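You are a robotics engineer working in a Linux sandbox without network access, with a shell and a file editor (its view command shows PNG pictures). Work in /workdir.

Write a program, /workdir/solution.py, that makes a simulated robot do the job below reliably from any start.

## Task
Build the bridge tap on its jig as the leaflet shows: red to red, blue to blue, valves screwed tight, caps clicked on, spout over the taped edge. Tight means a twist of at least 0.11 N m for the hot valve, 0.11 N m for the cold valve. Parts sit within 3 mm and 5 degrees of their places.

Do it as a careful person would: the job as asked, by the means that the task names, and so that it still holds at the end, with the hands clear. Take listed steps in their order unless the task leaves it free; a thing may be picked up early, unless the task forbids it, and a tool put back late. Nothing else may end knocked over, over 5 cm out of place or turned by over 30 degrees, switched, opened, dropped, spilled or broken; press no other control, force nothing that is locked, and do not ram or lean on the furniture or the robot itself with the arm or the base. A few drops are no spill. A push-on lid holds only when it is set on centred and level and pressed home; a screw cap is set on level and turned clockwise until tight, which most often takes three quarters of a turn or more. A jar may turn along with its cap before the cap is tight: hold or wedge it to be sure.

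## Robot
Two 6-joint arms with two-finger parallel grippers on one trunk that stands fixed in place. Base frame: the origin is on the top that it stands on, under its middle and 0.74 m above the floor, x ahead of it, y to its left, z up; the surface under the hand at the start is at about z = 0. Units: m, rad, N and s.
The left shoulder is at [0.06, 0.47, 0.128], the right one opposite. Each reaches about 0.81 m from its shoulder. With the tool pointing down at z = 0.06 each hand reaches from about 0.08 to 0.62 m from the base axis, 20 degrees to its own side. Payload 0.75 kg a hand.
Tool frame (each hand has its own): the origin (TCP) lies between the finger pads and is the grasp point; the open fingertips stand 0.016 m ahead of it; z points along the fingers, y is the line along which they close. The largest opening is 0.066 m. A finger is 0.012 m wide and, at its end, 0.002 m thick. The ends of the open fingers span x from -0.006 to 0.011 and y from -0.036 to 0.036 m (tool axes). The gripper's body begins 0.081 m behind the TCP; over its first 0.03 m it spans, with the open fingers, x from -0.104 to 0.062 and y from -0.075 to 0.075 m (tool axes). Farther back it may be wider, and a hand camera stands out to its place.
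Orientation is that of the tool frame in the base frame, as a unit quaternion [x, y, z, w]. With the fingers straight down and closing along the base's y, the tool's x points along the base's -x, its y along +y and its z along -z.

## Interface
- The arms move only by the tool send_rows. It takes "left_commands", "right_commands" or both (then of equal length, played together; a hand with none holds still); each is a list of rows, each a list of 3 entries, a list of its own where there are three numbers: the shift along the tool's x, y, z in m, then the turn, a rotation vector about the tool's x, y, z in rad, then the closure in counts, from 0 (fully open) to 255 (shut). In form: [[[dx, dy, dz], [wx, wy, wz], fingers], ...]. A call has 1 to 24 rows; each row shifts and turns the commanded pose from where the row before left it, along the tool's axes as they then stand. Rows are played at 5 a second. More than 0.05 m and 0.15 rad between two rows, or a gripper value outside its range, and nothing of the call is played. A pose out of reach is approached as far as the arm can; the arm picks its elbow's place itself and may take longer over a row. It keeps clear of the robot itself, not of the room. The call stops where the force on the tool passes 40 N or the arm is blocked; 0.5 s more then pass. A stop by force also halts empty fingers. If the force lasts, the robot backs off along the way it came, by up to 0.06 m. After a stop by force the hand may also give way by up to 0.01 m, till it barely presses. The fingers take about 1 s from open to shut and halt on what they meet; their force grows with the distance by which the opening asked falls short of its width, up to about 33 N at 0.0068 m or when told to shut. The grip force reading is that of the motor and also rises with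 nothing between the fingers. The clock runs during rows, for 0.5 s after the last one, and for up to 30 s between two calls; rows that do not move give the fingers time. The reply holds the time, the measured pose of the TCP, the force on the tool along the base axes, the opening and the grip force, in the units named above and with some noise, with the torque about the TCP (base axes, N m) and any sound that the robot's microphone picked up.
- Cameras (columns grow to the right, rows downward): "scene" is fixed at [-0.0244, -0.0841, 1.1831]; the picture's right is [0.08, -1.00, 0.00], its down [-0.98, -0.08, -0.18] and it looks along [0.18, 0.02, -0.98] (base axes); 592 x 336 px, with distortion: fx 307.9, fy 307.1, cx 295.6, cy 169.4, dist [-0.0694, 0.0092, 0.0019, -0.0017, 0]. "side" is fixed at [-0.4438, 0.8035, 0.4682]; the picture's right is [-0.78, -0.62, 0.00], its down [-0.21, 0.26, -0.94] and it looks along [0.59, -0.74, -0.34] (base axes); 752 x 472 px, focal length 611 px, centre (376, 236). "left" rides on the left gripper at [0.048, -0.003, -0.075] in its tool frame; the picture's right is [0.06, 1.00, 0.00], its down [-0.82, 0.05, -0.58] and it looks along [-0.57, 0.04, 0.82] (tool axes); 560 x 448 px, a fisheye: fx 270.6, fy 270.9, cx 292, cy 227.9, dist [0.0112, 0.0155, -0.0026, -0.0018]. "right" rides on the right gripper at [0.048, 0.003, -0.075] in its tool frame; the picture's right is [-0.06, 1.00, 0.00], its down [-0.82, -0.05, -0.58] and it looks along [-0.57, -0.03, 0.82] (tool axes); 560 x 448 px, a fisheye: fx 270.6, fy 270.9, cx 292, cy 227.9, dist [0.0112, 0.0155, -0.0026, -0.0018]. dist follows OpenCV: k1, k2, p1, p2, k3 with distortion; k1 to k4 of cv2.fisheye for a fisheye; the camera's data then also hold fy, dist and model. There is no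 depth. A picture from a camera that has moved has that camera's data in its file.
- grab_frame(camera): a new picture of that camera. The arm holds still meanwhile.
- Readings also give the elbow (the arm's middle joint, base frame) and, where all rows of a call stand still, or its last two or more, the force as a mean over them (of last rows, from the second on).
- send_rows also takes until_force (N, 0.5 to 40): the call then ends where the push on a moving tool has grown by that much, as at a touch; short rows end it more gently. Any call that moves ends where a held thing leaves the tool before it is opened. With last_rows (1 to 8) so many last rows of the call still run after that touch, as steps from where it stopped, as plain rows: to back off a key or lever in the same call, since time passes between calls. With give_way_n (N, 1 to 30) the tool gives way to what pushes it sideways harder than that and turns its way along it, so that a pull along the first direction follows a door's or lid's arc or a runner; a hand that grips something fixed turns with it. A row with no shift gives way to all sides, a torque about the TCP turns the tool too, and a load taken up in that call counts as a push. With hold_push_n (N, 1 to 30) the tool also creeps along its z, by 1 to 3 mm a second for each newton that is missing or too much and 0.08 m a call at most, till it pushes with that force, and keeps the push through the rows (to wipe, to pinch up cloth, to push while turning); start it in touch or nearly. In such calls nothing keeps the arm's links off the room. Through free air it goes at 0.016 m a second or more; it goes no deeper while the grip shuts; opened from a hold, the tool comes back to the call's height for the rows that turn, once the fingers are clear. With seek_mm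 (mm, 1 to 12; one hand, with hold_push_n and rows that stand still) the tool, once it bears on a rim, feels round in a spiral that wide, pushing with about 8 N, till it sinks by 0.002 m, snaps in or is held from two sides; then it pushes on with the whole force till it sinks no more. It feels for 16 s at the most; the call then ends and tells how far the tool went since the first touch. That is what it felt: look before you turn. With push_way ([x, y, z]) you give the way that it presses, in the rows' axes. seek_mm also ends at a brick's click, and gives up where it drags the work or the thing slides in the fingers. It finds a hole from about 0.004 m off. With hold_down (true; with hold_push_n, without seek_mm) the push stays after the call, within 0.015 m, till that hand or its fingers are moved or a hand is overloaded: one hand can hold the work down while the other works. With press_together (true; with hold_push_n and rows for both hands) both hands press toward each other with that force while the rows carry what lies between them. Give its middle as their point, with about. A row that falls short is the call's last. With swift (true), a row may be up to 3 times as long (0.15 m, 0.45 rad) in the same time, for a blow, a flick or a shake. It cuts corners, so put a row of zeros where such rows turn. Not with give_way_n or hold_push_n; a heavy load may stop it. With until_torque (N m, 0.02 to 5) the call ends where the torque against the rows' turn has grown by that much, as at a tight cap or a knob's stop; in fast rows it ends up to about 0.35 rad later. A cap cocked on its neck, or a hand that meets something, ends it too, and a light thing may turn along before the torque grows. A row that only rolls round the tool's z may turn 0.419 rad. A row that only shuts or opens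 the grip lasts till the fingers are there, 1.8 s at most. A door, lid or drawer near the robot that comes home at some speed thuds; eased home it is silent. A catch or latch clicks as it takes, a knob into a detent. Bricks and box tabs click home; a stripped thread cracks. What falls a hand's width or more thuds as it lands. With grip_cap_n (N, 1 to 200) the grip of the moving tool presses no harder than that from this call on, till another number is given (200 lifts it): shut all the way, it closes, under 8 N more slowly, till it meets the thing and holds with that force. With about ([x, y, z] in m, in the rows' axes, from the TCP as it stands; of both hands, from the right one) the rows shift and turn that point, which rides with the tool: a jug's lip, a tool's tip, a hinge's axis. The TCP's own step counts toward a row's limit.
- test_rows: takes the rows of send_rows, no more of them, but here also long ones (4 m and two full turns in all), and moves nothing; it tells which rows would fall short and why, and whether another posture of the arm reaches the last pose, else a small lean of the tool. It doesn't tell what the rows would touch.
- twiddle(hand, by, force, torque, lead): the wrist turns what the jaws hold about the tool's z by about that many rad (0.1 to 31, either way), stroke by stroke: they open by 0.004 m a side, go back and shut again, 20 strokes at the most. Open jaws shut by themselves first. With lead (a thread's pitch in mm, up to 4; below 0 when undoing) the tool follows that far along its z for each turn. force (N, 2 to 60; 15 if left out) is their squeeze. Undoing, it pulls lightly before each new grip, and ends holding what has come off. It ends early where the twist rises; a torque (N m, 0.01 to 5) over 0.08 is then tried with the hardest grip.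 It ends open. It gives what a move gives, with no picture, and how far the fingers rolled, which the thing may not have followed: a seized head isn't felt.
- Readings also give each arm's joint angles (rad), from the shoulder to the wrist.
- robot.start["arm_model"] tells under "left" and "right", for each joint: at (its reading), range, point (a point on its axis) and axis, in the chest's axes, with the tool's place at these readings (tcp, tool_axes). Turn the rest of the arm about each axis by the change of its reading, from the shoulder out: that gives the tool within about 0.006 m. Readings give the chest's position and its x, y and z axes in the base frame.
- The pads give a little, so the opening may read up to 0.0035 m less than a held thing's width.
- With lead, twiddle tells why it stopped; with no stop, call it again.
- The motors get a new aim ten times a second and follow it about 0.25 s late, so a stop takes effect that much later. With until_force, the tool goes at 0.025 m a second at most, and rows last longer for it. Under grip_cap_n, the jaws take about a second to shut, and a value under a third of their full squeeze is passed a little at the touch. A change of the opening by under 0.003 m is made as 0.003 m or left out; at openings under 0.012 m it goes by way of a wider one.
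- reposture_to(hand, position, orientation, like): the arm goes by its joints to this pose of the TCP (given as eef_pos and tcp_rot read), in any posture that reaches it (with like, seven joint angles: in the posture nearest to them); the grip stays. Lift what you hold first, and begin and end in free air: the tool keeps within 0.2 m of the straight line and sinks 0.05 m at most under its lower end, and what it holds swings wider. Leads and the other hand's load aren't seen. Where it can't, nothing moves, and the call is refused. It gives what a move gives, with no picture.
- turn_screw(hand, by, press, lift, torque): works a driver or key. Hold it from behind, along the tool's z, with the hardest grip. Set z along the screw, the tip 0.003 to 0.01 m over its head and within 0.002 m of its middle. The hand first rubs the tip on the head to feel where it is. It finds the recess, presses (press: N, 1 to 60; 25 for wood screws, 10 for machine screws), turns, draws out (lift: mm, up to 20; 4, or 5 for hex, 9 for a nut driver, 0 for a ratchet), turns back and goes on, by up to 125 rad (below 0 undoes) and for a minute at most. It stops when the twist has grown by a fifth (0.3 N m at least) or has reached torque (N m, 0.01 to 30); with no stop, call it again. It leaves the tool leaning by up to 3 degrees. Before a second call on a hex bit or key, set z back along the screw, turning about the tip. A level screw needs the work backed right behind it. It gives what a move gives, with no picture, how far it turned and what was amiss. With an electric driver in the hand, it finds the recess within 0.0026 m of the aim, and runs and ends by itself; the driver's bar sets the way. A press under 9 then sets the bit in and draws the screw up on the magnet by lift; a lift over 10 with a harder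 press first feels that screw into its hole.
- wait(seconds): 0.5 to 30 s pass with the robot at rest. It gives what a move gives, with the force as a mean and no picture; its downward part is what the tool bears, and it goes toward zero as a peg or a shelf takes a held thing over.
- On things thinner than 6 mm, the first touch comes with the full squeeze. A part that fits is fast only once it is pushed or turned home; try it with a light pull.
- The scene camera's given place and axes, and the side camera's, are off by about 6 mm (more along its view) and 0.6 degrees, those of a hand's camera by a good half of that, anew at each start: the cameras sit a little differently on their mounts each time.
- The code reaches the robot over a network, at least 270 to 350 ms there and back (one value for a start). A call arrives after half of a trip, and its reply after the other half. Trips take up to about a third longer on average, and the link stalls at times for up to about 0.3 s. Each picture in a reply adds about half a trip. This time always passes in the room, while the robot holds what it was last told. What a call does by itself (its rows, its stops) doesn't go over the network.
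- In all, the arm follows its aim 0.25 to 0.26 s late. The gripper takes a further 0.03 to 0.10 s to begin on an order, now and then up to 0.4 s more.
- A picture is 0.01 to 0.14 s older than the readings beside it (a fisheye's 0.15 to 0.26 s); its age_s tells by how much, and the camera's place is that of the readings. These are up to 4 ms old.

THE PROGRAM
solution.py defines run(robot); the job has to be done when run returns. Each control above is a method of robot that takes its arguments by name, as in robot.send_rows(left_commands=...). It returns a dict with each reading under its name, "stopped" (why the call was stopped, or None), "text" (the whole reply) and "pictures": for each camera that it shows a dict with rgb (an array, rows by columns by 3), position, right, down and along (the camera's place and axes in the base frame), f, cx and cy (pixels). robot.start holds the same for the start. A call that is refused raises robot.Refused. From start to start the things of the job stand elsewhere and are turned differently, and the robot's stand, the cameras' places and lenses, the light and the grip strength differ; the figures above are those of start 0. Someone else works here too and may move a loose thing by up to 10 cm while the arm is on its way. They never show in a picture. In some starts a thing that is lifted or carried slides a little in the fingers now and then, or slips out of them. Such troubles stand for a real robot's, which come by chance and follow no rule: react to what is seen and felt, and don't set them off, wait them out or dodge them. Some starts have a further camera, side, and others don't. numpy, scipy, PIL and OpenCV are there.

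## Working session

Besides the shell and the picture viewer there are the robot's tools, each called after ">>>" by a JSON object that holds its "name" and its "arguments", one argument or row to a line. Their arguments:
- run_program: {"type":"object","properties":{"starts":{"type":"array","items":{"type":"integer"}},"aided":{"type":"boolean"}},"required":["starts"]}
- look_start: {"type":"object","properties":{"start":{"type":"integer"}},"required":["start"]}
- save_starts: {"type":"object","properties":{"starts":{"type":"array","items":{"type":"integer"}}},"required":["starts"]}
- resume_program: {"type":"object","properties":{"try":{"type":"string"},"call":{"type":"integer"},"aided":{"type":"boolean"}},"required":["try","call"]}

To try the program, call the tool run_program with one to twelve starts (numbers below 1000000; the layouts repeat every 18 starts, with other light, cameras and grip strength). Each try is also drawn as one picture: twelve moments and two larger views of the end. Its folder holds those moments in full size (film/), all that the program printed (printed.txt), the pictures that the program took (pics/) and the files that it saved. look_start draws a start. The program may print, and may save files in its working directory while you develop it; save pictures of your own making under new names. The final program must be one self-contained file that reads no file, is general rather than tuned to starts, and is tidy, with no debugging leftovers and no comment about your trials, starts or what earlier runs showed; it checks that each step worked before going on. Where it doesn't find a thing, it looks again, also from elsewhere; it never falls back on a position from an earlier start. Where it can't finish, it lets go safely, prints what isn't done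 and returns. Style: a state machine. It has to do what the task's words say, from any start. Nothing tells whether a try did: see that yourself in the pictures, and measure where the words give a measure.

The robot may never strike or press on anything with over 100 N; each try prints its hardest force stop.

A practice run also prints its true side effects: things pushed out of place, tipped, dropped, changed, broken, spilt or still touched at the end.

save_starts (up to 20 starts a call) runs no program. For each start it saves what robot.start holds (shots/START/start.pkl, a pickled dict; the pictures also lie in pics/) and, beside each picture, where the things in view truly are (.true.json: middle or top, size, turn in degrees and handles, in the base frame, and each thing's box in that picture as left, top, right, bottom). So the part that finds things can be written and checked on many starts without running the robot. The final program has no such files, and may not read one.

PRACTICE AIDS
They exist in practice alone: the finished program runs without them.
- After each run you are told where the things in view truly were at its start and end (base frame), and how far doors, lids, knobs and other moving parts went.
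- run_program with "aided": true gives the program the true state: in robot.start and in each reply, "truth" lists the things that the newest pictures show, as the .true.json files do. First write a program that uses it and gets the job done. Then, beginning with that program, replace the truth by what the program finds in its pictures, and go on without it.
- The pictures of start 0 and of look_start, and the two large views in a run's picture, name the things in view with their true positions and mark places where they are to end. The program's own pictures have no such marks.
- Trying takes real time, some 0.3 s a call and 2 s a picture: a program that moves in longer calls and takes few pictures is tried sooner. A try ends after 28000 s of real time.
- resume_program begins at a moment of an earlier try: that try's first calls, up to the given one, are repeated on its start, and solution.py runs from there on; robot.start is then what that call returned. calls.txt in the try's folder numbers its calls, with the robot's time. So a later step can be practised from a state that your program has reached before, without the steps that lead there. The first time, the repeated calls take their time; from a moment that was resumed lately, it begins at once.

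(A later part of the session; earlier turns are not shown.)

```bash
cd /workdir && ls src dev && wc -l src/*.py dev/aided.py dev/devlog.py && cat src/k_job.py
```

```text
dev:
aided.py
base0.py
calib.pkl
calls.py
devlog.py
exp1.py
exp2.py
exp3.py
exp4.py
exp5.py
exp_common.py
fake.py
l.txt
lib.py
mk.sh
mkexp.py
r.txt
scenes.pkl
show.py
sub.py
t1.py
t10.py
t11.py
t12.py
t13.py
t14.py
t15.py
t16.py
t17.py
t18.py
t19.py
t2.py
t20.py
t21.py
t22.py
t3.py
t4.py
t5.py
t6.py
t7.py
t8.py
t9.py
t_cal.py
t_cal2.py
t_cal3.py
t_fing.py
t_fing2.py
t_fric.py
t_jig.py
truthy.py
util.py

src:
a_geometry.py
b_shapes.py
c_parts.py
d_vision.py
e_arm.py
f_hand.py
g_calibration.py
h_sight.py
i_grasp.py
j_find.py
k_job.py
   99 src/a_geometry.py
  146 src/b_shapes.py
  142 src/c_parts.py
  176 src/d_vision.py
  114 src/e_arm.py
  271 src/f_hand.py
   71 src/g_calibration.py
   60 src/h_sight.py
  140 src/i_grasp.py
   84 src/j_find.py
  476 src/k_job.py
   33 dev/aided.py
   74 dev/devlog.py
 1886 total


# ---------------------------------------------------------------- the job, as a state machine

JIG_VIEWS = [(-0.03, 0.12, 0.26, -60, 10, 0), (0.02, 0.17, 0.25, -60, 10, -65), (-0.08, 0.06, 0.25, -60, 15, -100),
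             (-0.05, 0.0, 0.2, -20, 35, 0), (0.03, 0.03, 0.2, -70, 40, -10), (0.0, 0.07, 0.2, -100, 30, 20),
             (0.02, 0.12, 0.25, -70, 0, 50), (-0.1, 0.15, 0.25, -50, -5, 0)]
HOVER = 0.025
THREAD = 6 * np.pi
STROKE = 5 * np.pi / 3
TIGHT = 0.26
WRENCH_OPENING = 0.036
ROUGH, LEVEL, FINE = (1.0, 3.0, 2.0, 3.0), (1.0, 0.8, 2.0, 3.0), (0.4, 2.0, 1.0, 1.5)
PATIENCE = 6
PROBES = [(0, 0), (0, 0), (1, 0), (-1, 0), (0, 1), (0, -1)]


class Job:
    """Each state is a method that does one thing, checks it and gives the next state."""

    def __init__(self, robot):
        self.robot, self.room = robot, Room()
        self.room.put("table", TABLE_PIECES)
        self.room.put("fixtures", FIXED_PIECES)
        self.hands = [Hand(robot, side, self.room) for side in ("left", "right")]
        for hand in self.hands:
            self.room.put(hand, FOOT_PIECES, frame(hand.linkage.shoulder))
        self.steps, self.parts, self.furniture = leaflet_steps(), [], {}
        self.hand, self.step = self.hands[0], self.steps[0]
        self.jig = self.move = self.held = self.seat = self.aim = self.unseen = self.near = None
        self.probes, self.second_look = [], False

    def run(self, state=None):
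        state = state or self.prepare
        while state:
            try:
                state = state()
            except Trouble as trouble:
                state = self.recover if self.count(trouble) else self.give_up

    def count(self, trouble):
        print(f"{self.step.name}: {trouble}")
        self.step.troubles += 1
        return self.step.troubles < PATIENCE

    # ---- what is known

    @property
    def part(self):
        return self.step.part

    def place(self, part, pose):
        part.pose = pose
        self.room.put(part, part.kind.pieces, pose)

    def forget(self, part):
        self.parts.remove(part)
        self.room.drop(part)

    def seated(self):
        return [step.part for step in self.steps if step.done]

    def loose(self, step):
        """The loose parts that would do for a step, the surest first, and how many such steps are left."""
        wanted = (step.kind, step.colour)
        parts = [part for part in self.parts if (part.kind, part.colour) == wanted and part not in self.seated()]
        return (sorted(parts, key=lambda part: -part.merit),
                sum((other.kind, other.colour) == wanted and not other.done for other in self.steps))

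    def all_known(self):
        return all(len(parts) >= count for parts, count in map(self.loose, self.steps))

    def hosts(self):
        return ["jig"] + [part for part in self.seated() if part.kind is BODY or over(part.pose, self.jig @ self.step.seat)]

    def assembly(self):
        shape = JIG
        for part in self.seated():
            shape = shape.joined(part.kind.shape, inverse(self.jig) @ part.pose)
        return shape

    # ---- moving the hands

    def park(self, hand):
        goal = tool_pose((0.28, np.sign(hand.linkage.shoulder[1]) * 0.52, 0.3), 0)
        if length(hand.pose[:3, 3] - goal[:3, 3]) > 0.03:
            hand.travel(goal, rest=0)

    def use(self, hand):
        for other in self.hands:
            if other is not hand:
                self.park(other)
        self.hand = hand
        return hand

    def look_at(self, point, distance, slant=0.0, without=()):
        """Brings a hand's camera to where it sees a point; after a trouble the choice of the place varies."""
        chance = np.random.default_rng(self.step.troubles)
        choices = [(price + 0.4 * (hand is not self.hand) + min(self.step.troubles, 1) * chance.random(), hand, pose)
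                   for each in self.hands for price, hand, pose in viewpoints(each, point, distance, slant, ["table", *without])]
        for _, hand, pose in sorted(choices, key=lambda choice: choice[0])[:6]:
            if self.use(hand).way_to(pose):
                if hand.closure:
                    hand.set_opening(FULL_OPENING)
                hand.travel(pose)
                return True
        return False

    # ---- states: getting to know the table

    def prepare(self):
        for hand in self.hands:
            self.park(hand)
        view = View(self.robot.grab_frame(camera="scene")["pictures"]["scene"])
        for name, (shape, middle, spots, yaws, pieces) in FURNITURE.items():
            self.furniture[name], score = find_furniture(view, shape, middle, spots, yaws)
            self.room.put(name, pieces, self.furniture[name])
        spout = Part(SPOUT, None)
        self.parts = [spout]
        self.place(spout, self.furniture["parts board"] @ SPOUT_ON_BOARD)
        return self.calibrate

    def calibrate(self):
        calibration = Calibration(self.hands, self.furniture["jig"])
        for hand in self.hands:
            self.use(hand)
            side = np.sign(hand.linkage.shoulder[1])
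            for x, y, z, yaw, tilt, roll in JIG_VIEWS:
                pose = tool_pose(apply(calibration.jig, (x, side * y, z)), side * yaw * DEG, tilt * DEG, side * roll * DEG)
                if hand.way_to(pose):
                    hand.travel(pose)
                    view = hand.look()
                    if len(calibration.mounts[hand]) < 2:
                        calibration.add_fingers(hand, view)
                    calibration.add_jig(hand, view, JIG)
        if min(map(len, calibration.sightings.values())) < 4:
            raise Trouble("the hands' cameras do not find the jig")
        self.jig = calibration.jig
        correction = self.jig @ inverse(self.furniture["jig"])
        for name, pose in self.furniture.items():
            self.furniture[name] = correction @ pose
            self.room.put(name, FURNITURE[name][-1], self.furniture[name])
        for part in self.parts:
            self.place(part, correction @ part.pose)
        return self.start_search()

    def start_search(self, near=None):
        self.unseen, self.near = table_spots(self.hands), near
        return self.search

    def search(self):
        """Looks at one more stretch of the table, near where a part was lost first, till all the parts are known."""
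        if self.all_known() or not len(self.unseen):
            return self.choose
        spots = self.unseen
        apart = np.linalg.norm(spots[:, None] - spots, axis=2)
        worth = np.ones(len(spots)) if self.near is None else np.exp(-np.linalg.norm((spots - self.near)[:, :2], axis=1) / 0.08)
        best = (np.exp(-(apart / 0.13) ** 4) @ worth).argmax()
        left = apart[best] > 0.03
        if self.look_at(spots[best] + 0.01 * UP, 0.3):
            view = self.hand.look()
            clear = shown(view, self.room, spots, ["table"])
            self.take_stock(view, spots[clear])
            left &= ~clear
        self.unseen = spots[left]
        return self.search

    # ---- states: fetching a part

    def choose(self):
        left = [step for step in self.steps if not step.done]
        if not left:
            return self.finish
        self.step = left[0]
        parts, count = self.loose(self.step)
        self.step.part = max(parts[:count], key=lambda part: part.pose[1, 3], default=None)
        if self.part is None:
            raise Trouble("the part is not to be seen")
        return self.plan

    def plan(self):
        self.move = plan_move(self.hands, self.part, self.jig @ self.step.seat, self.step.entry, self.hosts())
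        return self.approach

    def approach(self):
        hand, part = self.use(self.move.hand), self.part
        hand.set_opening(self.move.opening)
        hand.travel(part.pose @ self.move.grip @ shift(z=-STAND_OFF))
        pose, fit = sight_resting(hand.look(), part)
        if fit.score < 0.68 * part.kind.clarity:
            raise Trouble("the part is not where it was")
        self.place(part, pose)
        return self.grasp

    def grasp(self):
        hand, part, seat = self.hand, self.part, self.jig @ self.step.seat
        goal = part.pose @ self.move.grip
        hand.glide(goal @ shift(z=-0.021), 0.01)
        hand.settle(goal @ shift(z=-0.021), PINCH, ROUGH, 2)
        hand.glide(shift(z=0.001) @ goal, 0.007)
        if length(hand.settle(goal, PINCH, LEVEL, 3)) > 0.005:
            raise Trouble("the fingers do not get round the part")
        self.held = inverse(hand.pose) @ part.pose
        self.held[1, 3] -= apply(self.held, UP * self.move.pinch.height)[1]
        hand.set_opening(0)
        self.check_grip()
        self.room.drop(part)
        self.hold(self.held)
        rise = seat[2, 3] + self.step.entry + HOVER - part.pose[2, 3] if over(part.pose, seat) else 0.042
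        hand.glide(shift(z=rise) @ hand.pose, 0.012, rest=0)
        self.check_grip()
        return self.bring if self.move.final else self.set_down

    def gripping(self):
        return self.hand.closure == 255 and -5 * MM < self.hand.opening - self.move.pinch.width < 3.5 * MM

    def check_grip(self):
        if not self.gripping():
            raise Trouble("the part is not between the fingers")

    def hold(self, held):
        balls = self.part.kind.balls
        self.held, self.hand.load = held, [np.column_stack([apply(held, balls[:, :3]), balls[:, 3]])]

    def look_at_held(self):
        self.check_grip()
        view = self.hand.look()
        held, fit = sight_held(view, self.hand, self.part.kind, self.held, [(self.assembly(), inverse(view.pose) @ self.jig)])
        if fit.score < 0.55 * self.part.kind.clarity:
            raise Trouble("the part has shifted in the fingers")
        self.hold(held)
        return view

    def goal_tool(self, goal):
        """The tool's pose that has the held part at a goal, turned as planned as far as the part's symmetry allows."""
        spin, period = spin_of(self.move.goal_grip @ self.held), self.part.kind.symmetry
        return goal @ about_z(np.round(spin / period) * period if period else spin) @ inverse(self.held)

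    def set_down(self):
        hand = self.hand
        hand.travel(shift(z=0.03) @ self.goal_tool(self.move.goal))
        self.look_at_held()
        goal = self.goal_tool(self.move.goal)
        hand.glide(shift(z=0.008) @ goal, 0.01)
        hand.settle(goal, PINCH, (4.0, 0.8, 2.0, 5.0), 3)
        self.let_go()
        self.place(self.part, self.move.goal @ about_z(spin_of(inverse(self.move.goal) @ self.part.pose)))
        return self.plan

    def let_go(self):
        hand = self.hand
        self.place(self.part, hand.pose @ self.held)
        hand.load = []
        hand.set_opening(self.move.goal_opening)
        hand.back_off(STAND_OFF)

    # ---- states: putting a part on

    def bring(self):
        hand, step = self.hand, self.step
        hand.travel(shift(z=step.entry + HOVER) @ self.goal_tool(self.jig @ step.seat))
        self.probes, hand.sounds = list(PROBES), []
        return self.align

    def align(self):
        hand, step = self.hand, self.step
        view = self.look_at_held()
        screens = [(step.kind.shape, inverse(hand.mount) @ self.held)]
        self.seat = sight_assembly(view, self.assembly(), self.jig, self.jig @ step.seat, screens)[0] @ step.seat
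        x, y = self.probes.pop(0)
        ahead = unit((hand.pose[:3, 0] + hand.pose[:3, 2]) * [1, 1, 0])
        self.aim = frame(MM * (x * ahead + y * np.cross(UP, ahead))) @ self.goal_tool(self.seat)
        hand.glide(shift(z=step.entry + 0.007) @ self.aim, 0.008)
        hand.settle(shift(z=step.entry + 0.004) @ self.aim, self.held[:3, 3], FINE, 6)
        return self.enter

    def height(self):
        """How far the held part's foot is above its seat."""
        return (self.hand.pose @ self.held)[2, 3] - self.seat[2, 3]

    def entered(self):
        return self.height() < self.step.entry - 0.0035

    def enter(self):
        hand, step = self.hand, self.step
        for depth in (0.007, 0.006):
            hand.settle(shift(z=step.entry - depth) @ self.aim, self.held[:3, 3], FINE, 1)
            if self.entered():
                break
        else:
            if step.kind is not CAP:
                hand.press(8, seek_mm=3)
        self.look_at_held()
        upright = angle_between((hand.pose @ self.held)[:3, 2], UP) < 5 * DEG or self.height() < step.entry - 0.009
        return self.insert if self.entered() and upright or self.clicked() else self.withdraw

    def withdraw(self):
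        self.check_grip()
        self.hand.glide(shift(z=self.step.entry + HOVER - self.height()) @ self.hand.pose, 0.008)
        if not self.probes:
            raise Trouble("the part does not go on")
        return self.align

    def insert(self):
        hand, step = self.hand, self.step
        self.aim, stride = self.goal_tool(self.seat), 0.009
        while self.height() > step.rest + 0.005:
            before = self.height()
            hand.glide(shift(z=max(before - stride, step.rest + 0.001)) @ self.aim, 0.006)
            stride = 0.016
            if self.height() > before - 0.002:
                break
        for force in (12, 21, 29) if step.kind is CAP else (5, 12):
            if self.clicked():
                break
            hand.press(force)
            if step.kind is not CAP and self.height() < step.rest + 0.002:
                break
        self.look_at_held()
        if self.height() > max(step.rest + 0.0035, min(step.entry - 0.012, 0.012)) and not self.clicked():
            return self.withdraw
        if step.kind in (HANDLE, SPOUT):
            hand.settle(shift(z=self.height()) @ self.goal_tool(self.seat), self.held[:3, 3], (1.0, 2.0, 2.0, 0.7), 2)
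        self.let_go()
        step.fast = self.clicked()
        return self.check

    def clicked(self):
        return self.step.kind is CAP and any("snap" in sound or "click" in sound for sound in self.hand.sounds)

    def click(self):
        """Presses a cap home with the shut fingers."""
        top = apply(self.jig @ self.step.seat, UP * CAP.height)
        hand, goal, way_out = plan_descent(self.hands, top + 0.022 * UP, 0)
        self.use(hand).set_opening(0)
        hand.travel(way_out @ goal)
        goal = frame(self.drift(self.jig @ self.step.seat) - goal[:3, :3] @ (PINCH * [1, 0, 0])) @ goal
        hand.glide(shift(z=0.004) @ goal, 0.012)
        hand.settle(goal, PINCH, LEVEL, 3)
        hand.sounds = []
        for force in (6, 20, 30, 30):
            if not self.clicked():
                hand.press(force)
        self.step.fast = self.clicked()
        hand.glide(shift(z=0.006) @ goal, 0.012, rest=0)
        hand.glide(way_out @ goal, 0.012)
        hand.set_opening(WRENCH_OPENING)
        if not self.step.fast:
            raise Trouble("the cap does not click")
        return self.check

    def drift(self, seat):
        """How far a seat lies, as seen from here, from where it is taken to be."""
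        view = self.hand.look()
        screens = [(self.part.kind.shape, inverse(view.pose) @ self.part.pose)]
        jig = sight_assembly(view, self.assembly(), self.jig, seat, screens)[0]
        return (jig @ inverse(self.jig) @ seat - seat)[:3, 3]

    def screw(self):
        seat = self.jig @ self.step.seat
        place = apply(seat, (0, 0, 0.035))
        hand, goal, way_out = plan_descent(self.hands, place, WRENCH_OPENING)
        self.use(hand).set_opening(WRENCH_OPENING)
        hand.travel(way_out @ goal)
        goal = frame(self.drift(seat)) @ goal
        hand.glide(shift(z=0.006) @ goal, 0.012)

        def rolled():
            return spin_of(inverse(goal) @ hand.pose)

        turned, start = 0.0, -STROKE / 2
        for _ in range(9):
            hand.roll(start - rolled(), 0.41)
            hand.settle(goal @ about_z(rolled()), (0, 0, 0.012), (0.7, 0.8, 1.0, 20), 3)
            hand.set_opening(0)
            if not 0.016 < hand.opening < 0.024:
                raise Trouble("the fingers do not find the valve's flats")
            on_flats, before = hand.opening < 0.0195, rolled()
            quick = float(np.clip(THREAD - 2.5 - turned, 0, STROKE / 2 - before))
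            stop = hand.roll(quick, 0.41, until_torque=0.08) or hand.roll(STROKE / 2 - before - quick, 0.08, until_torque=0.08)
            turned += rolled() - before
            tight = bool(stop) and on_flats and self.tighten()
            flats = rolled()
            hand.set_opening(WRENCH_OPENING)
            if tight:
                break
            start = -STROKE / 2 + (flats + (not on_flats) * np.pi / 6 + STROKE / 2 + 0.15) % (np.pi / 3) - 0.15
        else:
            raise Trouble("the valve does not come tight")
        self.step.fast = True
        self.place(self.part, seat @ about_z(heading(hand.pose) + np.pi / 2 - heading(seat)))
        hand.roll(-rolled(), 0.41)
        hand.glide(shift(z=0.006) @ goal, 0.012, rest=0)
        hand.glide(way_out @ goal, 0.012)
        return self.check

    def tighten(self):
        """Turns on by small steps; tells whether the twist has risen to well over what counts as tight."""
        hand, twists = self.hand, [0.0]
        for count in range(12):
            hand.roll(0.035, 0.035)
            twists.append(hand.read("wrist_torque")[2])
            if min(twists[-2:]) > TIGHT - 0.04 and max(twists) > TIGHT + 0.02 or twists[-1] > TIGHT + 0.08:
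                return True
            if count > 3 and max(twists[-2:]) < 0.1:
                break
        return False

    def check(self):
        """Measures how the part sits on its seat."""
        step, kind = self.step, self.step.kind
        view, assembly = self.hand.look(), self.assembly()
        seat = self.jig @ step.seat
        seat = seat if kind.symmetry else seat @ about_z(heading(self.part.pose) - heading(seat))
        jig, fit = sight_assembly(view, assembly, self.jig, seat, [(kind.shape, inverse(view.pose) @ seat)])
        there = jig @ inverse(self.jig) @ seat
        pose, fit = sight_seated(view, kind, there, np.arange(0, step.entry + 0.004, 0.007), [(assembly, fit.pose)])
        self.offset = offset = twist_of(inverse(there) @ pose)
        found, rise, spin = fit.score > 0.6 * kind.clarity, offset[2], wrap(offset[5], kind.symmetry or 2 * np.pi)
        if found:
            self.place(self.part, seat @ shift(z=max(rise, 0) * (rise > 2 * MM)) @ about_z(spin))
            if kind in (VALVE, CAP) and not step.fast and rise < step.rest + 0.004:
                return self.screw if kind is VALVE else self.click
            if rise < 2 * MM and length(offset[3:5]) < 4.5 * DEG and (kind is not SPOUT or abs(spin) < 3.2 * DEG):
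                step.done, self.second_look = True, False
                return self.choose
        self.second_look = not self.second_look
        if self.second_look:
            return self.revisit
        if not found:
            return self.lose()
        step.fast = False
        return self.plan if self.count("the part does not sit right") else self.give_up

    def revisit(self):
        if not self.look_at(apply(self.jig @ self.step.seat, self.step.kind.middle / 2), 0.17, 40 * DEG, [self.part, *self.hosts()]):
            raise Trouble("no camera gets a view of the seat")
        return self.check

    # ---- states: after a trouble, and at the end

    def lose(self):
        part, self.step.part, self.step.fast = self.part, None, False
        if part:
            self.forget(part)
        return self.start_search(part and part.middle)

    def recover(self):
        hand = self.hand
        if self.jig is None:
            return self.prepare
        if hand.load and self.gripping():
            hand.back_off(0.02, UP)
            return self.bring if self.move.final else self.set_down
        if hand.load:
            self.place(self.part, hand.pose @ self.held)
            hand.load = []
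        if hand.closure == 255:
            hand.set_opening(self.move.opening)
        hand.back_off(STAND_OFF)
        return self.revisit if self.part and over(self.part.pose, self.jig @ self.step.seat, 0.025) else self.lose()

    def give_up(self):
        print("Not done: " + ", ".join(step.name for step in self.steps if not step.done))
        return self.finish

    def finish(self):
        for hand in self.hands:
            try:
                self.park(hand)
            except Trouble as trouble:
                print(trouble)


def run(robot):
    Job(robot).run()
```

```bash
cd /workdir && cat src/a_geometry.py src/b_shapes.py src/c_parts.py
```

```text
import cv2
import numpy as np
from scipy.spatial import ConvexHull
from scipy.spatial.transform import Rotation

MM = 0.001
DEG = np.pi / 180
UP = np.array([0.0, 0.0, 1.0])


# ---------------------------------------------------------------- rigid motions

def turn(vector):
    return cv2.Rodrigues(np.asarray(vector, float))[0]


def turn_vector(rotation):
    return Rotation.from_matrix(rotation).as_rotvec()


def frame(place=(0, 0, 0), rotation=None):
    pose = np.eye(4)
    pose[:3, 3] = place
    if rotation is not None:
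        pose[:3, :3] = rotation
    return pose


def shift(x=0.0, y=0.0, z=0.0):
    return frame((x, y, z))


def about_x(angle):
    return frame(rotation=turn((angle, 0, 0)))


def about_y(angle):
    return frame(rotation=turn((0, angle, 0)))


def about_z(angle):
    return frame(rotation=turn((0, 0, angle)))


def inverse(pose):
    return frame(-pose[:3, :3].T @ pose[:3, 3], pose[:3, :3].T)


def apply(pose, points):
    return np.asarray(points, float) @ pose[:3, :3].T + pose[:3, 3]


def nudge(twist):
    """The pose of a twist: three shifts, then a rotation vector."""
    return frame(twist[:3], turn(twist[3:]))


def twist_of(pose):
    return np.concatenate([pose[:3, 3], turn_vector(pose[:3, :3])])


def carry(pose):
    """The matrix that rewrites a twist from a pose's own frame into its parent's."""
    rotation = pose[:3, :3]
    matrix = np.zeros((6, 6))
    matrix[:3, :3] = matrix[3:, 3:] = rotation
    matrix[:3, 3:] = np.cross(pose[:3, 3], rotation.T).T
    return matrix


def spread(shifts, turns):
    """A covariance from standard deviations in mm and degrees."""
    return np.diag(np.concatenate([np.ones(3) * shifts * MM, np.ones(3) * turns * DEG]) ** 2)


def unit(vector):
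    vector = np.asarray(vector, float)
    return vector / np.maximum(np.linalg.norm(vector, axis=-1, keepdims=True), 1e-12)


def length(vector):
    return float(np.linalg.norm(vector))


def wrap(angle, period=2 * np.pi):
    return (angle + period / 2) % period - period / 2


def angle_between(a, b):
    return float(np.arccos(np.clip(unit(a) @ unit(b), -1, 1)))


def heading(pose):
    return float(np.arctan2(pose[1, 0], pose[0, 0]))


def spin_of(pose):
    """The turn about z of a pose that may lean a little."""
    return float(np.arctan2(pose[1, 0] - pose[0, 1], pose[0, 0] + pose[1, 1]))


# ---------------------------------------------------------------- solids and their visible edges

GAP = 0.15 * MM


class Lathe:
    """A solid of revolution. Its outline runs from the foot outward and up, as (radius, height, edge weight) in mm."""

    def __init__(self, outline, pose=None, pitch=2.0, side=1.0):
        outline = np.array(outline, float)
        self.pose = np.eye(4) if pose is None else pose
        self.side = side
        radius, height = outline[:, 0] * MM, outline[:, 1] * MM
        self.r, self.z, self.dr, self.dz = radius[:-1], height[:-1], np.diff(radius), np.diff(height)
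        self.normal = unit(np.stack([self.dz, -self.dr], 1))
        padded = np.vstack([self.normal[:1], self.normal, self.normal[-1:]])
        corner = unit(padded[:-1] + padded[1:])
        rims = []
        for i in np.nonzero(outline[:, 2])[0]:
            count = max(12, 4 * int(1.5 * outline[i, 0] / pitch + 0.37))
            angle = (np.arange(count) + 0.5) * 2 * np.pi / count
            out = np.stack([np.cos(angle), np.sin(angle), 0 * angle], 1)
            rims.append(np.column_stack([out * radius[i] + UP * height[i], np.cross(UP, out),
                                         out * corner[i, 0] + UP * corner[i, 1], np.full(count, outline[i, 2])]))
        self.rims = np.vstack(rims) if rims else np.zeros((0, 10))
        counts = (np.hypot(self.dr, self.dz) / (pitch * MM) + 0.37).astype(int) * (self.dz > 1e-9)
        self.band = np.repeat(np.arange(len(counts)), counts)
        self.along = np.concatenate([(np.arange(n) + 0.5) / max(n, 1) for n in counts])

    def edges(self, eye):
        """Rows of point, tangent, outward direction and weight: the rims, and the flanks as seen from the eye."""
        i = self.band
        r, z = self.r[i] + self.along * self.dr[i], self.z[i] + self.along * self.dz[i]
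        nr, nz = self.normal[i].T
        cosine = (r - nz / nr * (eye[2] - z)) / max(np.hypot(eye[0], eye[1]), 1e-9)
        rows = [self.rims]
        for sign in (1, -1):
            angle = np.arctan2(eye[1], eye[0]) + sign * np.arccos(np.clip(cosine, -1, 1))
            c, s = np.cos(angle), np.sin(angle)
            rows.append(np.column_stack([r * c, r * s, z, -nz * c, -nz * s, nr, nr * c, nr * s, nz,
                                         self.side * (np.abs(cosine) < 0.95)]))
        return np.vstack(rows)

    def hides(self, points, eye):
        d = eye - points
        flat = np.abs(self.dz) < 1e-9
        dd, pd = (d[:, :2] ** 2).sum(1)[:, None], (points[:, :2] * d[:, :2]).sum(1)[:, None]
        pp = (points[:, :2] ** 2).sum(1)[:, None]
        pz, dz = points[:, 2:], np.where(np.abs(d[:, 2:]) < 1e-9, 1e-9, d[:, 2:])
        t = (self.z[flat] - pz) / dz
        share = (np.sqrt(np.maximum(pp + 2 * pd * t + dd * t * t, 0)) - self.r[flat]) / self.dr[flat]
        hit = ((t > 0) & (t < 1) & (share >= 0) & (share <= 1)).any(1)
        slope = self.dr[~flat] / self.dz[~flat]
        r0, r1 = self.r[~flat] + slope * (pz - self.z[~flat]), slope * dz
        a, b, c = dd - r1 * r1 + 1e-15, pd - r0 * r1, pp - r0 * r0
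        square = b * b - a * c
        for sign in (1, -1):
            t = (-b + sign * np.sqrt(np.maximum(square, 0))) / a
            share = (pz + t * dz - self.z[~flat]) / self.dz[~flat]
            hit |= ((square > 0) & (t > 0) & (t < 1) & (share >= 0) & (share <= 1)).any(1)
        return hit


class Block:
    """The convex hull of some corners (mm), with those of its edges that show, as (corner, corner, weight)."""

    def __init__(self, corners, lines, pose=None, pitch=2.0):
        self.pose = np.eye(4) if pose is None else pose
        self.corners = np.array(corners, float) * MM
        planes = ConvexHull(self.corners).equations
        planes = planes[np.unique(planes.round(6), axis=0, return_index=True)[1]]
        self.normals, self.limits = planes[:, :3], -planes[:, 3]
        rows = []
        for i, j, weight in lines:
            start, end = self.corners[i], self.corners[j]
            depth = self.limits - self.normals @ (start + end) / 2
            way = unit(self.normals[depth < depth.min() + 1e-5].sum(0))
            count = int(length(end - start) / (pitch * MM) + 0.37) if weight else 0
            rows += [[*(start + (end - start) * (k + 0.5) / count), *unit(end - start), *way, weight] for k in range(count)]
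        self.rows = np.array(rows).reshape(-1, 10)

    def edges(self, eye):
        return self.rows.copy()

    def hides(self, points, eye):
        rate = (eye - points) @ self.normals.T + 1e-15
        t = (self.limits - points @ self.normals.T) / rate
        return np.where(rate < 0, t, 0).max(1).clip(0) < np.where(rate > 0, t, 1).min(1).clip(None, 1) - 1e-9


def prism(corners, low, high, pose=None, pitch=2.0, weights=(1, 1, 1), top=None):
    """A polygon drawn from one height to another; the weights are those of its foot, side and top edges."""
    n = len(corners)
    lines = [line for i in range(n) for line in ((i, (i + 1) % n, weights[0]), (i, n + i, weights[1]),
                                                 (n + i, n + (i + 1) % n, weights[2]))]
    return Block([(*c, low) for c in corners] + [(*c, high) for c in top or corners], lines, pose, pitch)


def rectangle(x, y, wide, deep):
    return [(x - wide / 2, y - deep / 2), (x + wide / 2, y - deep / 2), (x + wide / 2, y + deep / 2),
            (x - wide / 2, y + deep / 2)]


class Shape:
    """Solids that move as one."""

    def __init__(self, solids):
        self.solids = [(solid, solid.pose, inverse(solid.pose)) for solid in solids]

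    def joined(self, other, pose):
        both = Shape([])
        both.solids = self.solids + [(solid, pose @ place, back @ inverse(pose)) for solid, place, back in other.solids]
        return both

    def edges(self, eye):
        parts = []
        for solid, place, back in self.solids:
            rows = solid.edges(apply(back, eye))
            rows[:, :9] = (rows[:, :9].reshape(-1, 3) @ place[:3, :3].T).reshape(-1, 9)
            rows[:, :3] += place[:3, 3]
            parts.append(rows)
        return np.vstack(parts)

    def hides(self, points, eye):
        hidden = np.zeros(len(points), bool)
        for solid, _, back in self.solids:
            hidden[~hidden] = solid.hides(apply(back, points[~hidden]), apply(back, eye))
        return hidden

    def visible_edges(self, eye):
        rows = self.edges(eye)
        rows = rows[rows[:, 9] > 0]
        return rows[~self.hides(rows[:, :3] + GAP * rows[:, 6:9], eye)]


def box(x, y, z, pose=np.eye(4)):
    """An obstacle that spans these ranges (mm) in a frame."""
    low, high = np.array([x, y, z], float).T * MM
    return pose @ frame((low + high) / 2), (high - low) / 2, False


def post(radius, low, high, pose=np.eye(4)):
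    """A round obstacle (mm) about a frame's z."""
    return pose @ shift(z=(low + high) / 2 * MM), np.array([radius, radius, (high - low) / 2]) * MM, True


# ---------------------------------------------------------------- the things of the job (mm)

PEG_Y = 0.09
BOARD_TOP = 0.03
PEG_TOP = 0.08


def jig_shape():
    solids = [prism(rectangle(0, 0, 120, 300), 1.7, 30, pitch=6, weights=(0.3, 0.2, 0.5), top=rectangle(-0.4, 0, 119, 298.7))]
    for sign in (1, -1):
        solids.append(prism(rectangle(-45.9, sign * 90, 20, 44.1), 30, 30.1, pitch=3, weights=(0, 0, 1.5)))
        solids.append(Lathe([(7.3, 30, 0), (7.15, 30, 1), (7.15, 77.5, 0.5), (5.25, 80, 0.5), (0, 80, 0)],
                            shift(y=sign * PEG_Y), pitch=3))
    return Shape(solids)


def finger_shape(opening):
    """Both fingers, in the tool's frame."""
    corners = [(8.15, 0, 16), (-1.8, 0, 15.8), (-22.9, 5.4, -48), (19.5, 4.6, -38.4),
               (8.15, 1.85, 16), (-1.8, 1.85, 15.8), (-22.9, 22, -48), (19.5, 23.6, -38.4)]
    return Shape([Block([(x, sign * (y + opening / MM / 2), z) for x, y, z in corners],
                        [(0, 1, 2), (1, 2, 1), (4, 7, 1), (0, 4, 1)], pitch=1.5) for sign in (1, -1)])


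JIG = jig_shape()

JIG_PIECES = [box((-60, 60), (-150, 150), (0, 30)), box((-80, 80), (-10, 10), (0, 7)),
              post(7, 30, 80, shift(y=PEG_Y)), post(7, 30, 80, shift(y=-PEG_Y))]
TABLE_PIECES = [box((-1000, 1000), (-1000, 1000), (-500, 0))]
FIXED_PIECES = [box((735, 900), (-1000, 1000), (0, 1000)),
                post(52, 0, 45), post(30, 0, 110), box((-18, 18), (-18, 18), (0, 700), shift(z=0.08) @ about_y(-0.29))]
FOOT_PIECES = [post(102, -130, -50), box((-60, 60), (-60, 60), (-130, 45)), box((-190, 0), (-105, 105), (-130, -50))]

PARTS_BOARD = Shape([prism(rectangle(0, 0, 190, 140), 1, 22, pitch=6, weights=(0.4, 0.2, 0.6))]
                    + [Lathe([(7.71, 22, 0), (7.7, 22.05, 3), (0, 22.05, 0)], shift(x, -0.01)) for x in (-0.01, -0.065)])
PARTS_BOARD_PIECES = [box((-95, 95), (-70, 70), (0, 22)), post(7, 0, 50, shift(0.055, 0.04))]
SPOUT_ON_BOARD = shift(0.055, 0.04, 0.0225) @ about_z(-90 * DEG) @ about_y(3 * DEG)
LEAFLET_LEAN = about_y(30 * DEG)
LEAFLET = Shape([prism(rectangle(0.2, 0, 0.4, 424), 0, 302.5, LEAFLET_LEAN, pitch=10)])
LEAFLET_PIECES = [box((-4, 30), (-216, 216), (0, 308), LEAFLET_LEAN), box((110, 195), (-216, 216), (0, 180))]


class Kind:
    """A kind of part. Its frame has its origin under the middle of its foot and z along the way that it goes on.

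    Its clarity is the share of its edges that a picture shows as a rule; chrome mirrors what is round it.
    Its symmetry is the least turn about z that leaves it the same, in degrees; 0 for a round part."""

    def __init__(self, name, clarity, solids, pieces, symmetry=0):
        self.name, self.clarity, self.shape, self.pieces, self.symmetry = name, clarity, Shape(solids), pieces, symmetry * DEG
        self.balls = np.vstack([rim_balls(piece) for piece in pieces])
        self.height = self.balls[:, 2].max()
        self.radius = np.hypot(self.balls[:, 0], self.balls[:, 1]).max()
        self.middle = UP * self.height / 2


def rim_balls(piece):
    """Points along the rims of a round obstacle, as balls of no size."""
    pose, (radius, _, half), _ = piece
    angles = np.arange(0, 360, 45 if radius > 0.012 else 90) * DEG
    points = [(radius * np.cos(a), radius * np.sin(a), z) for z in np.linspace(-half, half, 2 + int(half / 0.02)) for a in angles]
    return np.column_stack([apply(pose, points), np.zeros(len(points))])


def tube(radius, low, high, pose, **options):
    return Lathe([(0, low, 0), (radius, low, 0), (radius, high, 0), (0, high, 0)], pose, **options)


ARMS = [shift(z=0.008) @ about_z(k * 90 * DEG) @ about_y(90 * DEG) for k in range(4)]
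PILLARS = [shift(y=PEG_Y), shift(y=-PEG_Y)]
BRIDGE = [shift(z=0.06) @ about_x(sign * 90 * DEG) for sign in (1, -1)]
BEND = [shift(0.0555, 0, 0.127) @ about_y((k + 0.5) * 18 * DEG) @ shift(-0.0553) for k in range(10)]
OUTLET = shift(0.111, 0, 0.127)
HEXAGON = [(11 * np.cos(a), 11 * np.sin(a)) for a in (np.arange(6) + 0.5) * 60 * DEG]

FLANGE = Kind("base flange", 0.76, [
    Lathe([(7.7, 0, 0), (25, 0, 0.6), (25, 8.7, 0.3), (23.3, 9.8, 0), (19.3, 11.4, 0), (16.45, 11.5, 0.3), (16.45, 16, 1),
           (7.7, 16, 2), (7.7, 0.01, 0)])],
    [post(25, 0, 10), post(16.5, 10, 16)])
BODY = Kind("tap body", 0.7, [
    *[Lathe([(0, 0, 0), (16, 0, 0.6), (16, 4, 0), (14.45, 12, 0), (14.45, 42, 0), (16, 48, 0), (16, 76, 1.5), (16, 88, 1.5),
             (16, 95, 0.6), (8.65, 95, 1.5), (8.65, 75, 0), (0, 75, 0)], pose, pitch=3, side=0.6) for pose in PILLARS],
    *[tube(9, 12, 76, pose, pitch=4, side=0.6) for pose in BRIDGE],
    Lathe([(0, 48, 0), (15.45, 48, 0.5), (15.45, 85, 0.5), (7.8, 85, 1), (7.8, 103, 1), (7.8, 113, 1), (7.8, 120.5, 0),
           (6.3, 122, 1), (0, 122, 0)])],
    [*[post(16, 0, 95, pose) for pose in PILLARS], post(9, -74, 74, BRIDGE[0]), post(15.5, 48, 85), post(8, 85, 122)], 360)
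VALVE = Kind("valve", 0.66, [
    Lathe([(0, 0, 0), (6, 0, 0.5), (7, 1.1, 0.3), (7, 16, 0), (0, 16, 0)]), prism(HEXAGON, 16, 28, weights=(1, 0.6, 1)),
    Lathe([(0, 28, 0), (8.6, 28, 1), (8.6, 33.6, 1), (3.9, 33.6, 0.5), (3.9, 61.4, 0), (3.3, 62, 1), (0, 62, 0)])],
    [post(7.5, 0, 16), post(9.5, 16, 34), post(4, 34, 62)])
SHROUD = Kind("valve shroud", 0.72, [
    Lathe([(4.35, 0, 0), (16, 0, 0.8), (16, 15.1, 0), (14.3, 19.8, 0), (10.8, 22.8, 0), (4.35, 23, 3), (4.35, 0.01, 0)])],
    [post(16, 0, 23)])
HANDLE = Kind("cross handle", 0.54, [
    Lathe([(4.2, 0, 0), (10.4, 0, 0.5), (10.4, 14.3, 0), (9.45, 16, 1), (4.2, 16, 2.5), (4.2, 0.01, 0)], side=0.5),
    *[Lathe([(0, 8, 0), (3.45, 8, 0), (3.45, 18.6, 0), (5.5, 22.6, 0), (5.5, 26.1, 0), (2.8, 29, 0.3), (0, 29, 0)], pose, 1.5)
      for pose in ARMS]],
    [post(10.5, 0, 16), *[post(4.5, 16, 29, pose) for pose in ARMS]], 90)
CAP = Kind("index cap", 0.8, [Lathe([(0, 0, 0), (9.35, 0, 1), (9.35, 10.4, 0.5), (6.3, 13.2, 0), (0, 14, 0)], pitch=1.5)],
           [post(9.5, 0, 14)])
RING = Kind("bearing ring", 0.8, [Lathe([(8.85, 0, 0), (15.55, 0, 0.4), (15.55, 9, 1), (8.85, 9, 1), (8.85, 0.01, 0)], side=0.4)],
            [post(15.5, 0, 9)])
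SPOUT = Kind("spout", 0.7, [
    Lathe([(0, 0, 0), (14.55, 0, 0.7), (14.55, 36, 0.4), (10.5, 43.5, 0.3), (10.5, 127, 0), (0, 127, 0)], pitch=3),
    *[tube(10.5, -8.8, 8.8, pose, pitch=4) for pose in BEND],
    Lathe([(0, -28.5, 0), (11.8, -28.5, 0.7), (11.8, -14.6, 0.5), (10.5, -14.6, 0), (10.5, 0, 0), (0, 0, 0)], OUTLET, 3)],
    [post(14.5, 0, 40), post(10.5, 40, 127), *[post(11, -10, 10, pose) for pose in BEND], post(12, -29, 0, OUTLET)],
    360)


class Step:
    """One line of the leaflet: a part and its seat in the jig's frame.

    The part meets what takes it at the entry height above its seat, and slides down to the rest height (mm)."""

    def __init__(self, kind, end, height, entry, rest=0, marked=False, yaw=0):
        self.kind, self.colour = kind, end if marked else None
        self.name = f"{kind.name} ({end})" if end else kind.name
        self.seat = shift(0, {"red": PEG_Y, "blue": -PEG_Y, None: 0}[end], height * MM) @ about_z(yaw * DEG)
        self.entry, self.rest = entry * MM, rest * MM
        self.part, self.fast, self.done, self.troubles = None, False, False, 0


def leaflet_steps():
    ends = ("red", "blue")
    return [*[Step(FLANGE, end, 30, 50) for end in ends], Step(BODY, None, 46, 34),
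            *[Step(VALVE, end, 125, 16, 6, marked=True) for end in ends], *[Step(SHROUD, end, 141, 46) for end in ends],
            *[Step(HANDLE, end, 164, 23) for end in ends], *[Step(CAP, end, 180, 7, 2, marked=True) for end in ends],
            Step(RING, None, 131, 37), Step(SPOUT, None, 140, 28, yaw=180)]


class Part:
    """A part that has been seen, and how surely."""

    def __init__(self, kind, pose, colour=None, merit=1.0):
        self.kind, self.pose, self.colour, self.merit = kind, pose, colour, merit

    @property
    def middle(self):
        return apply(self.pose, self.kind.middle)
```

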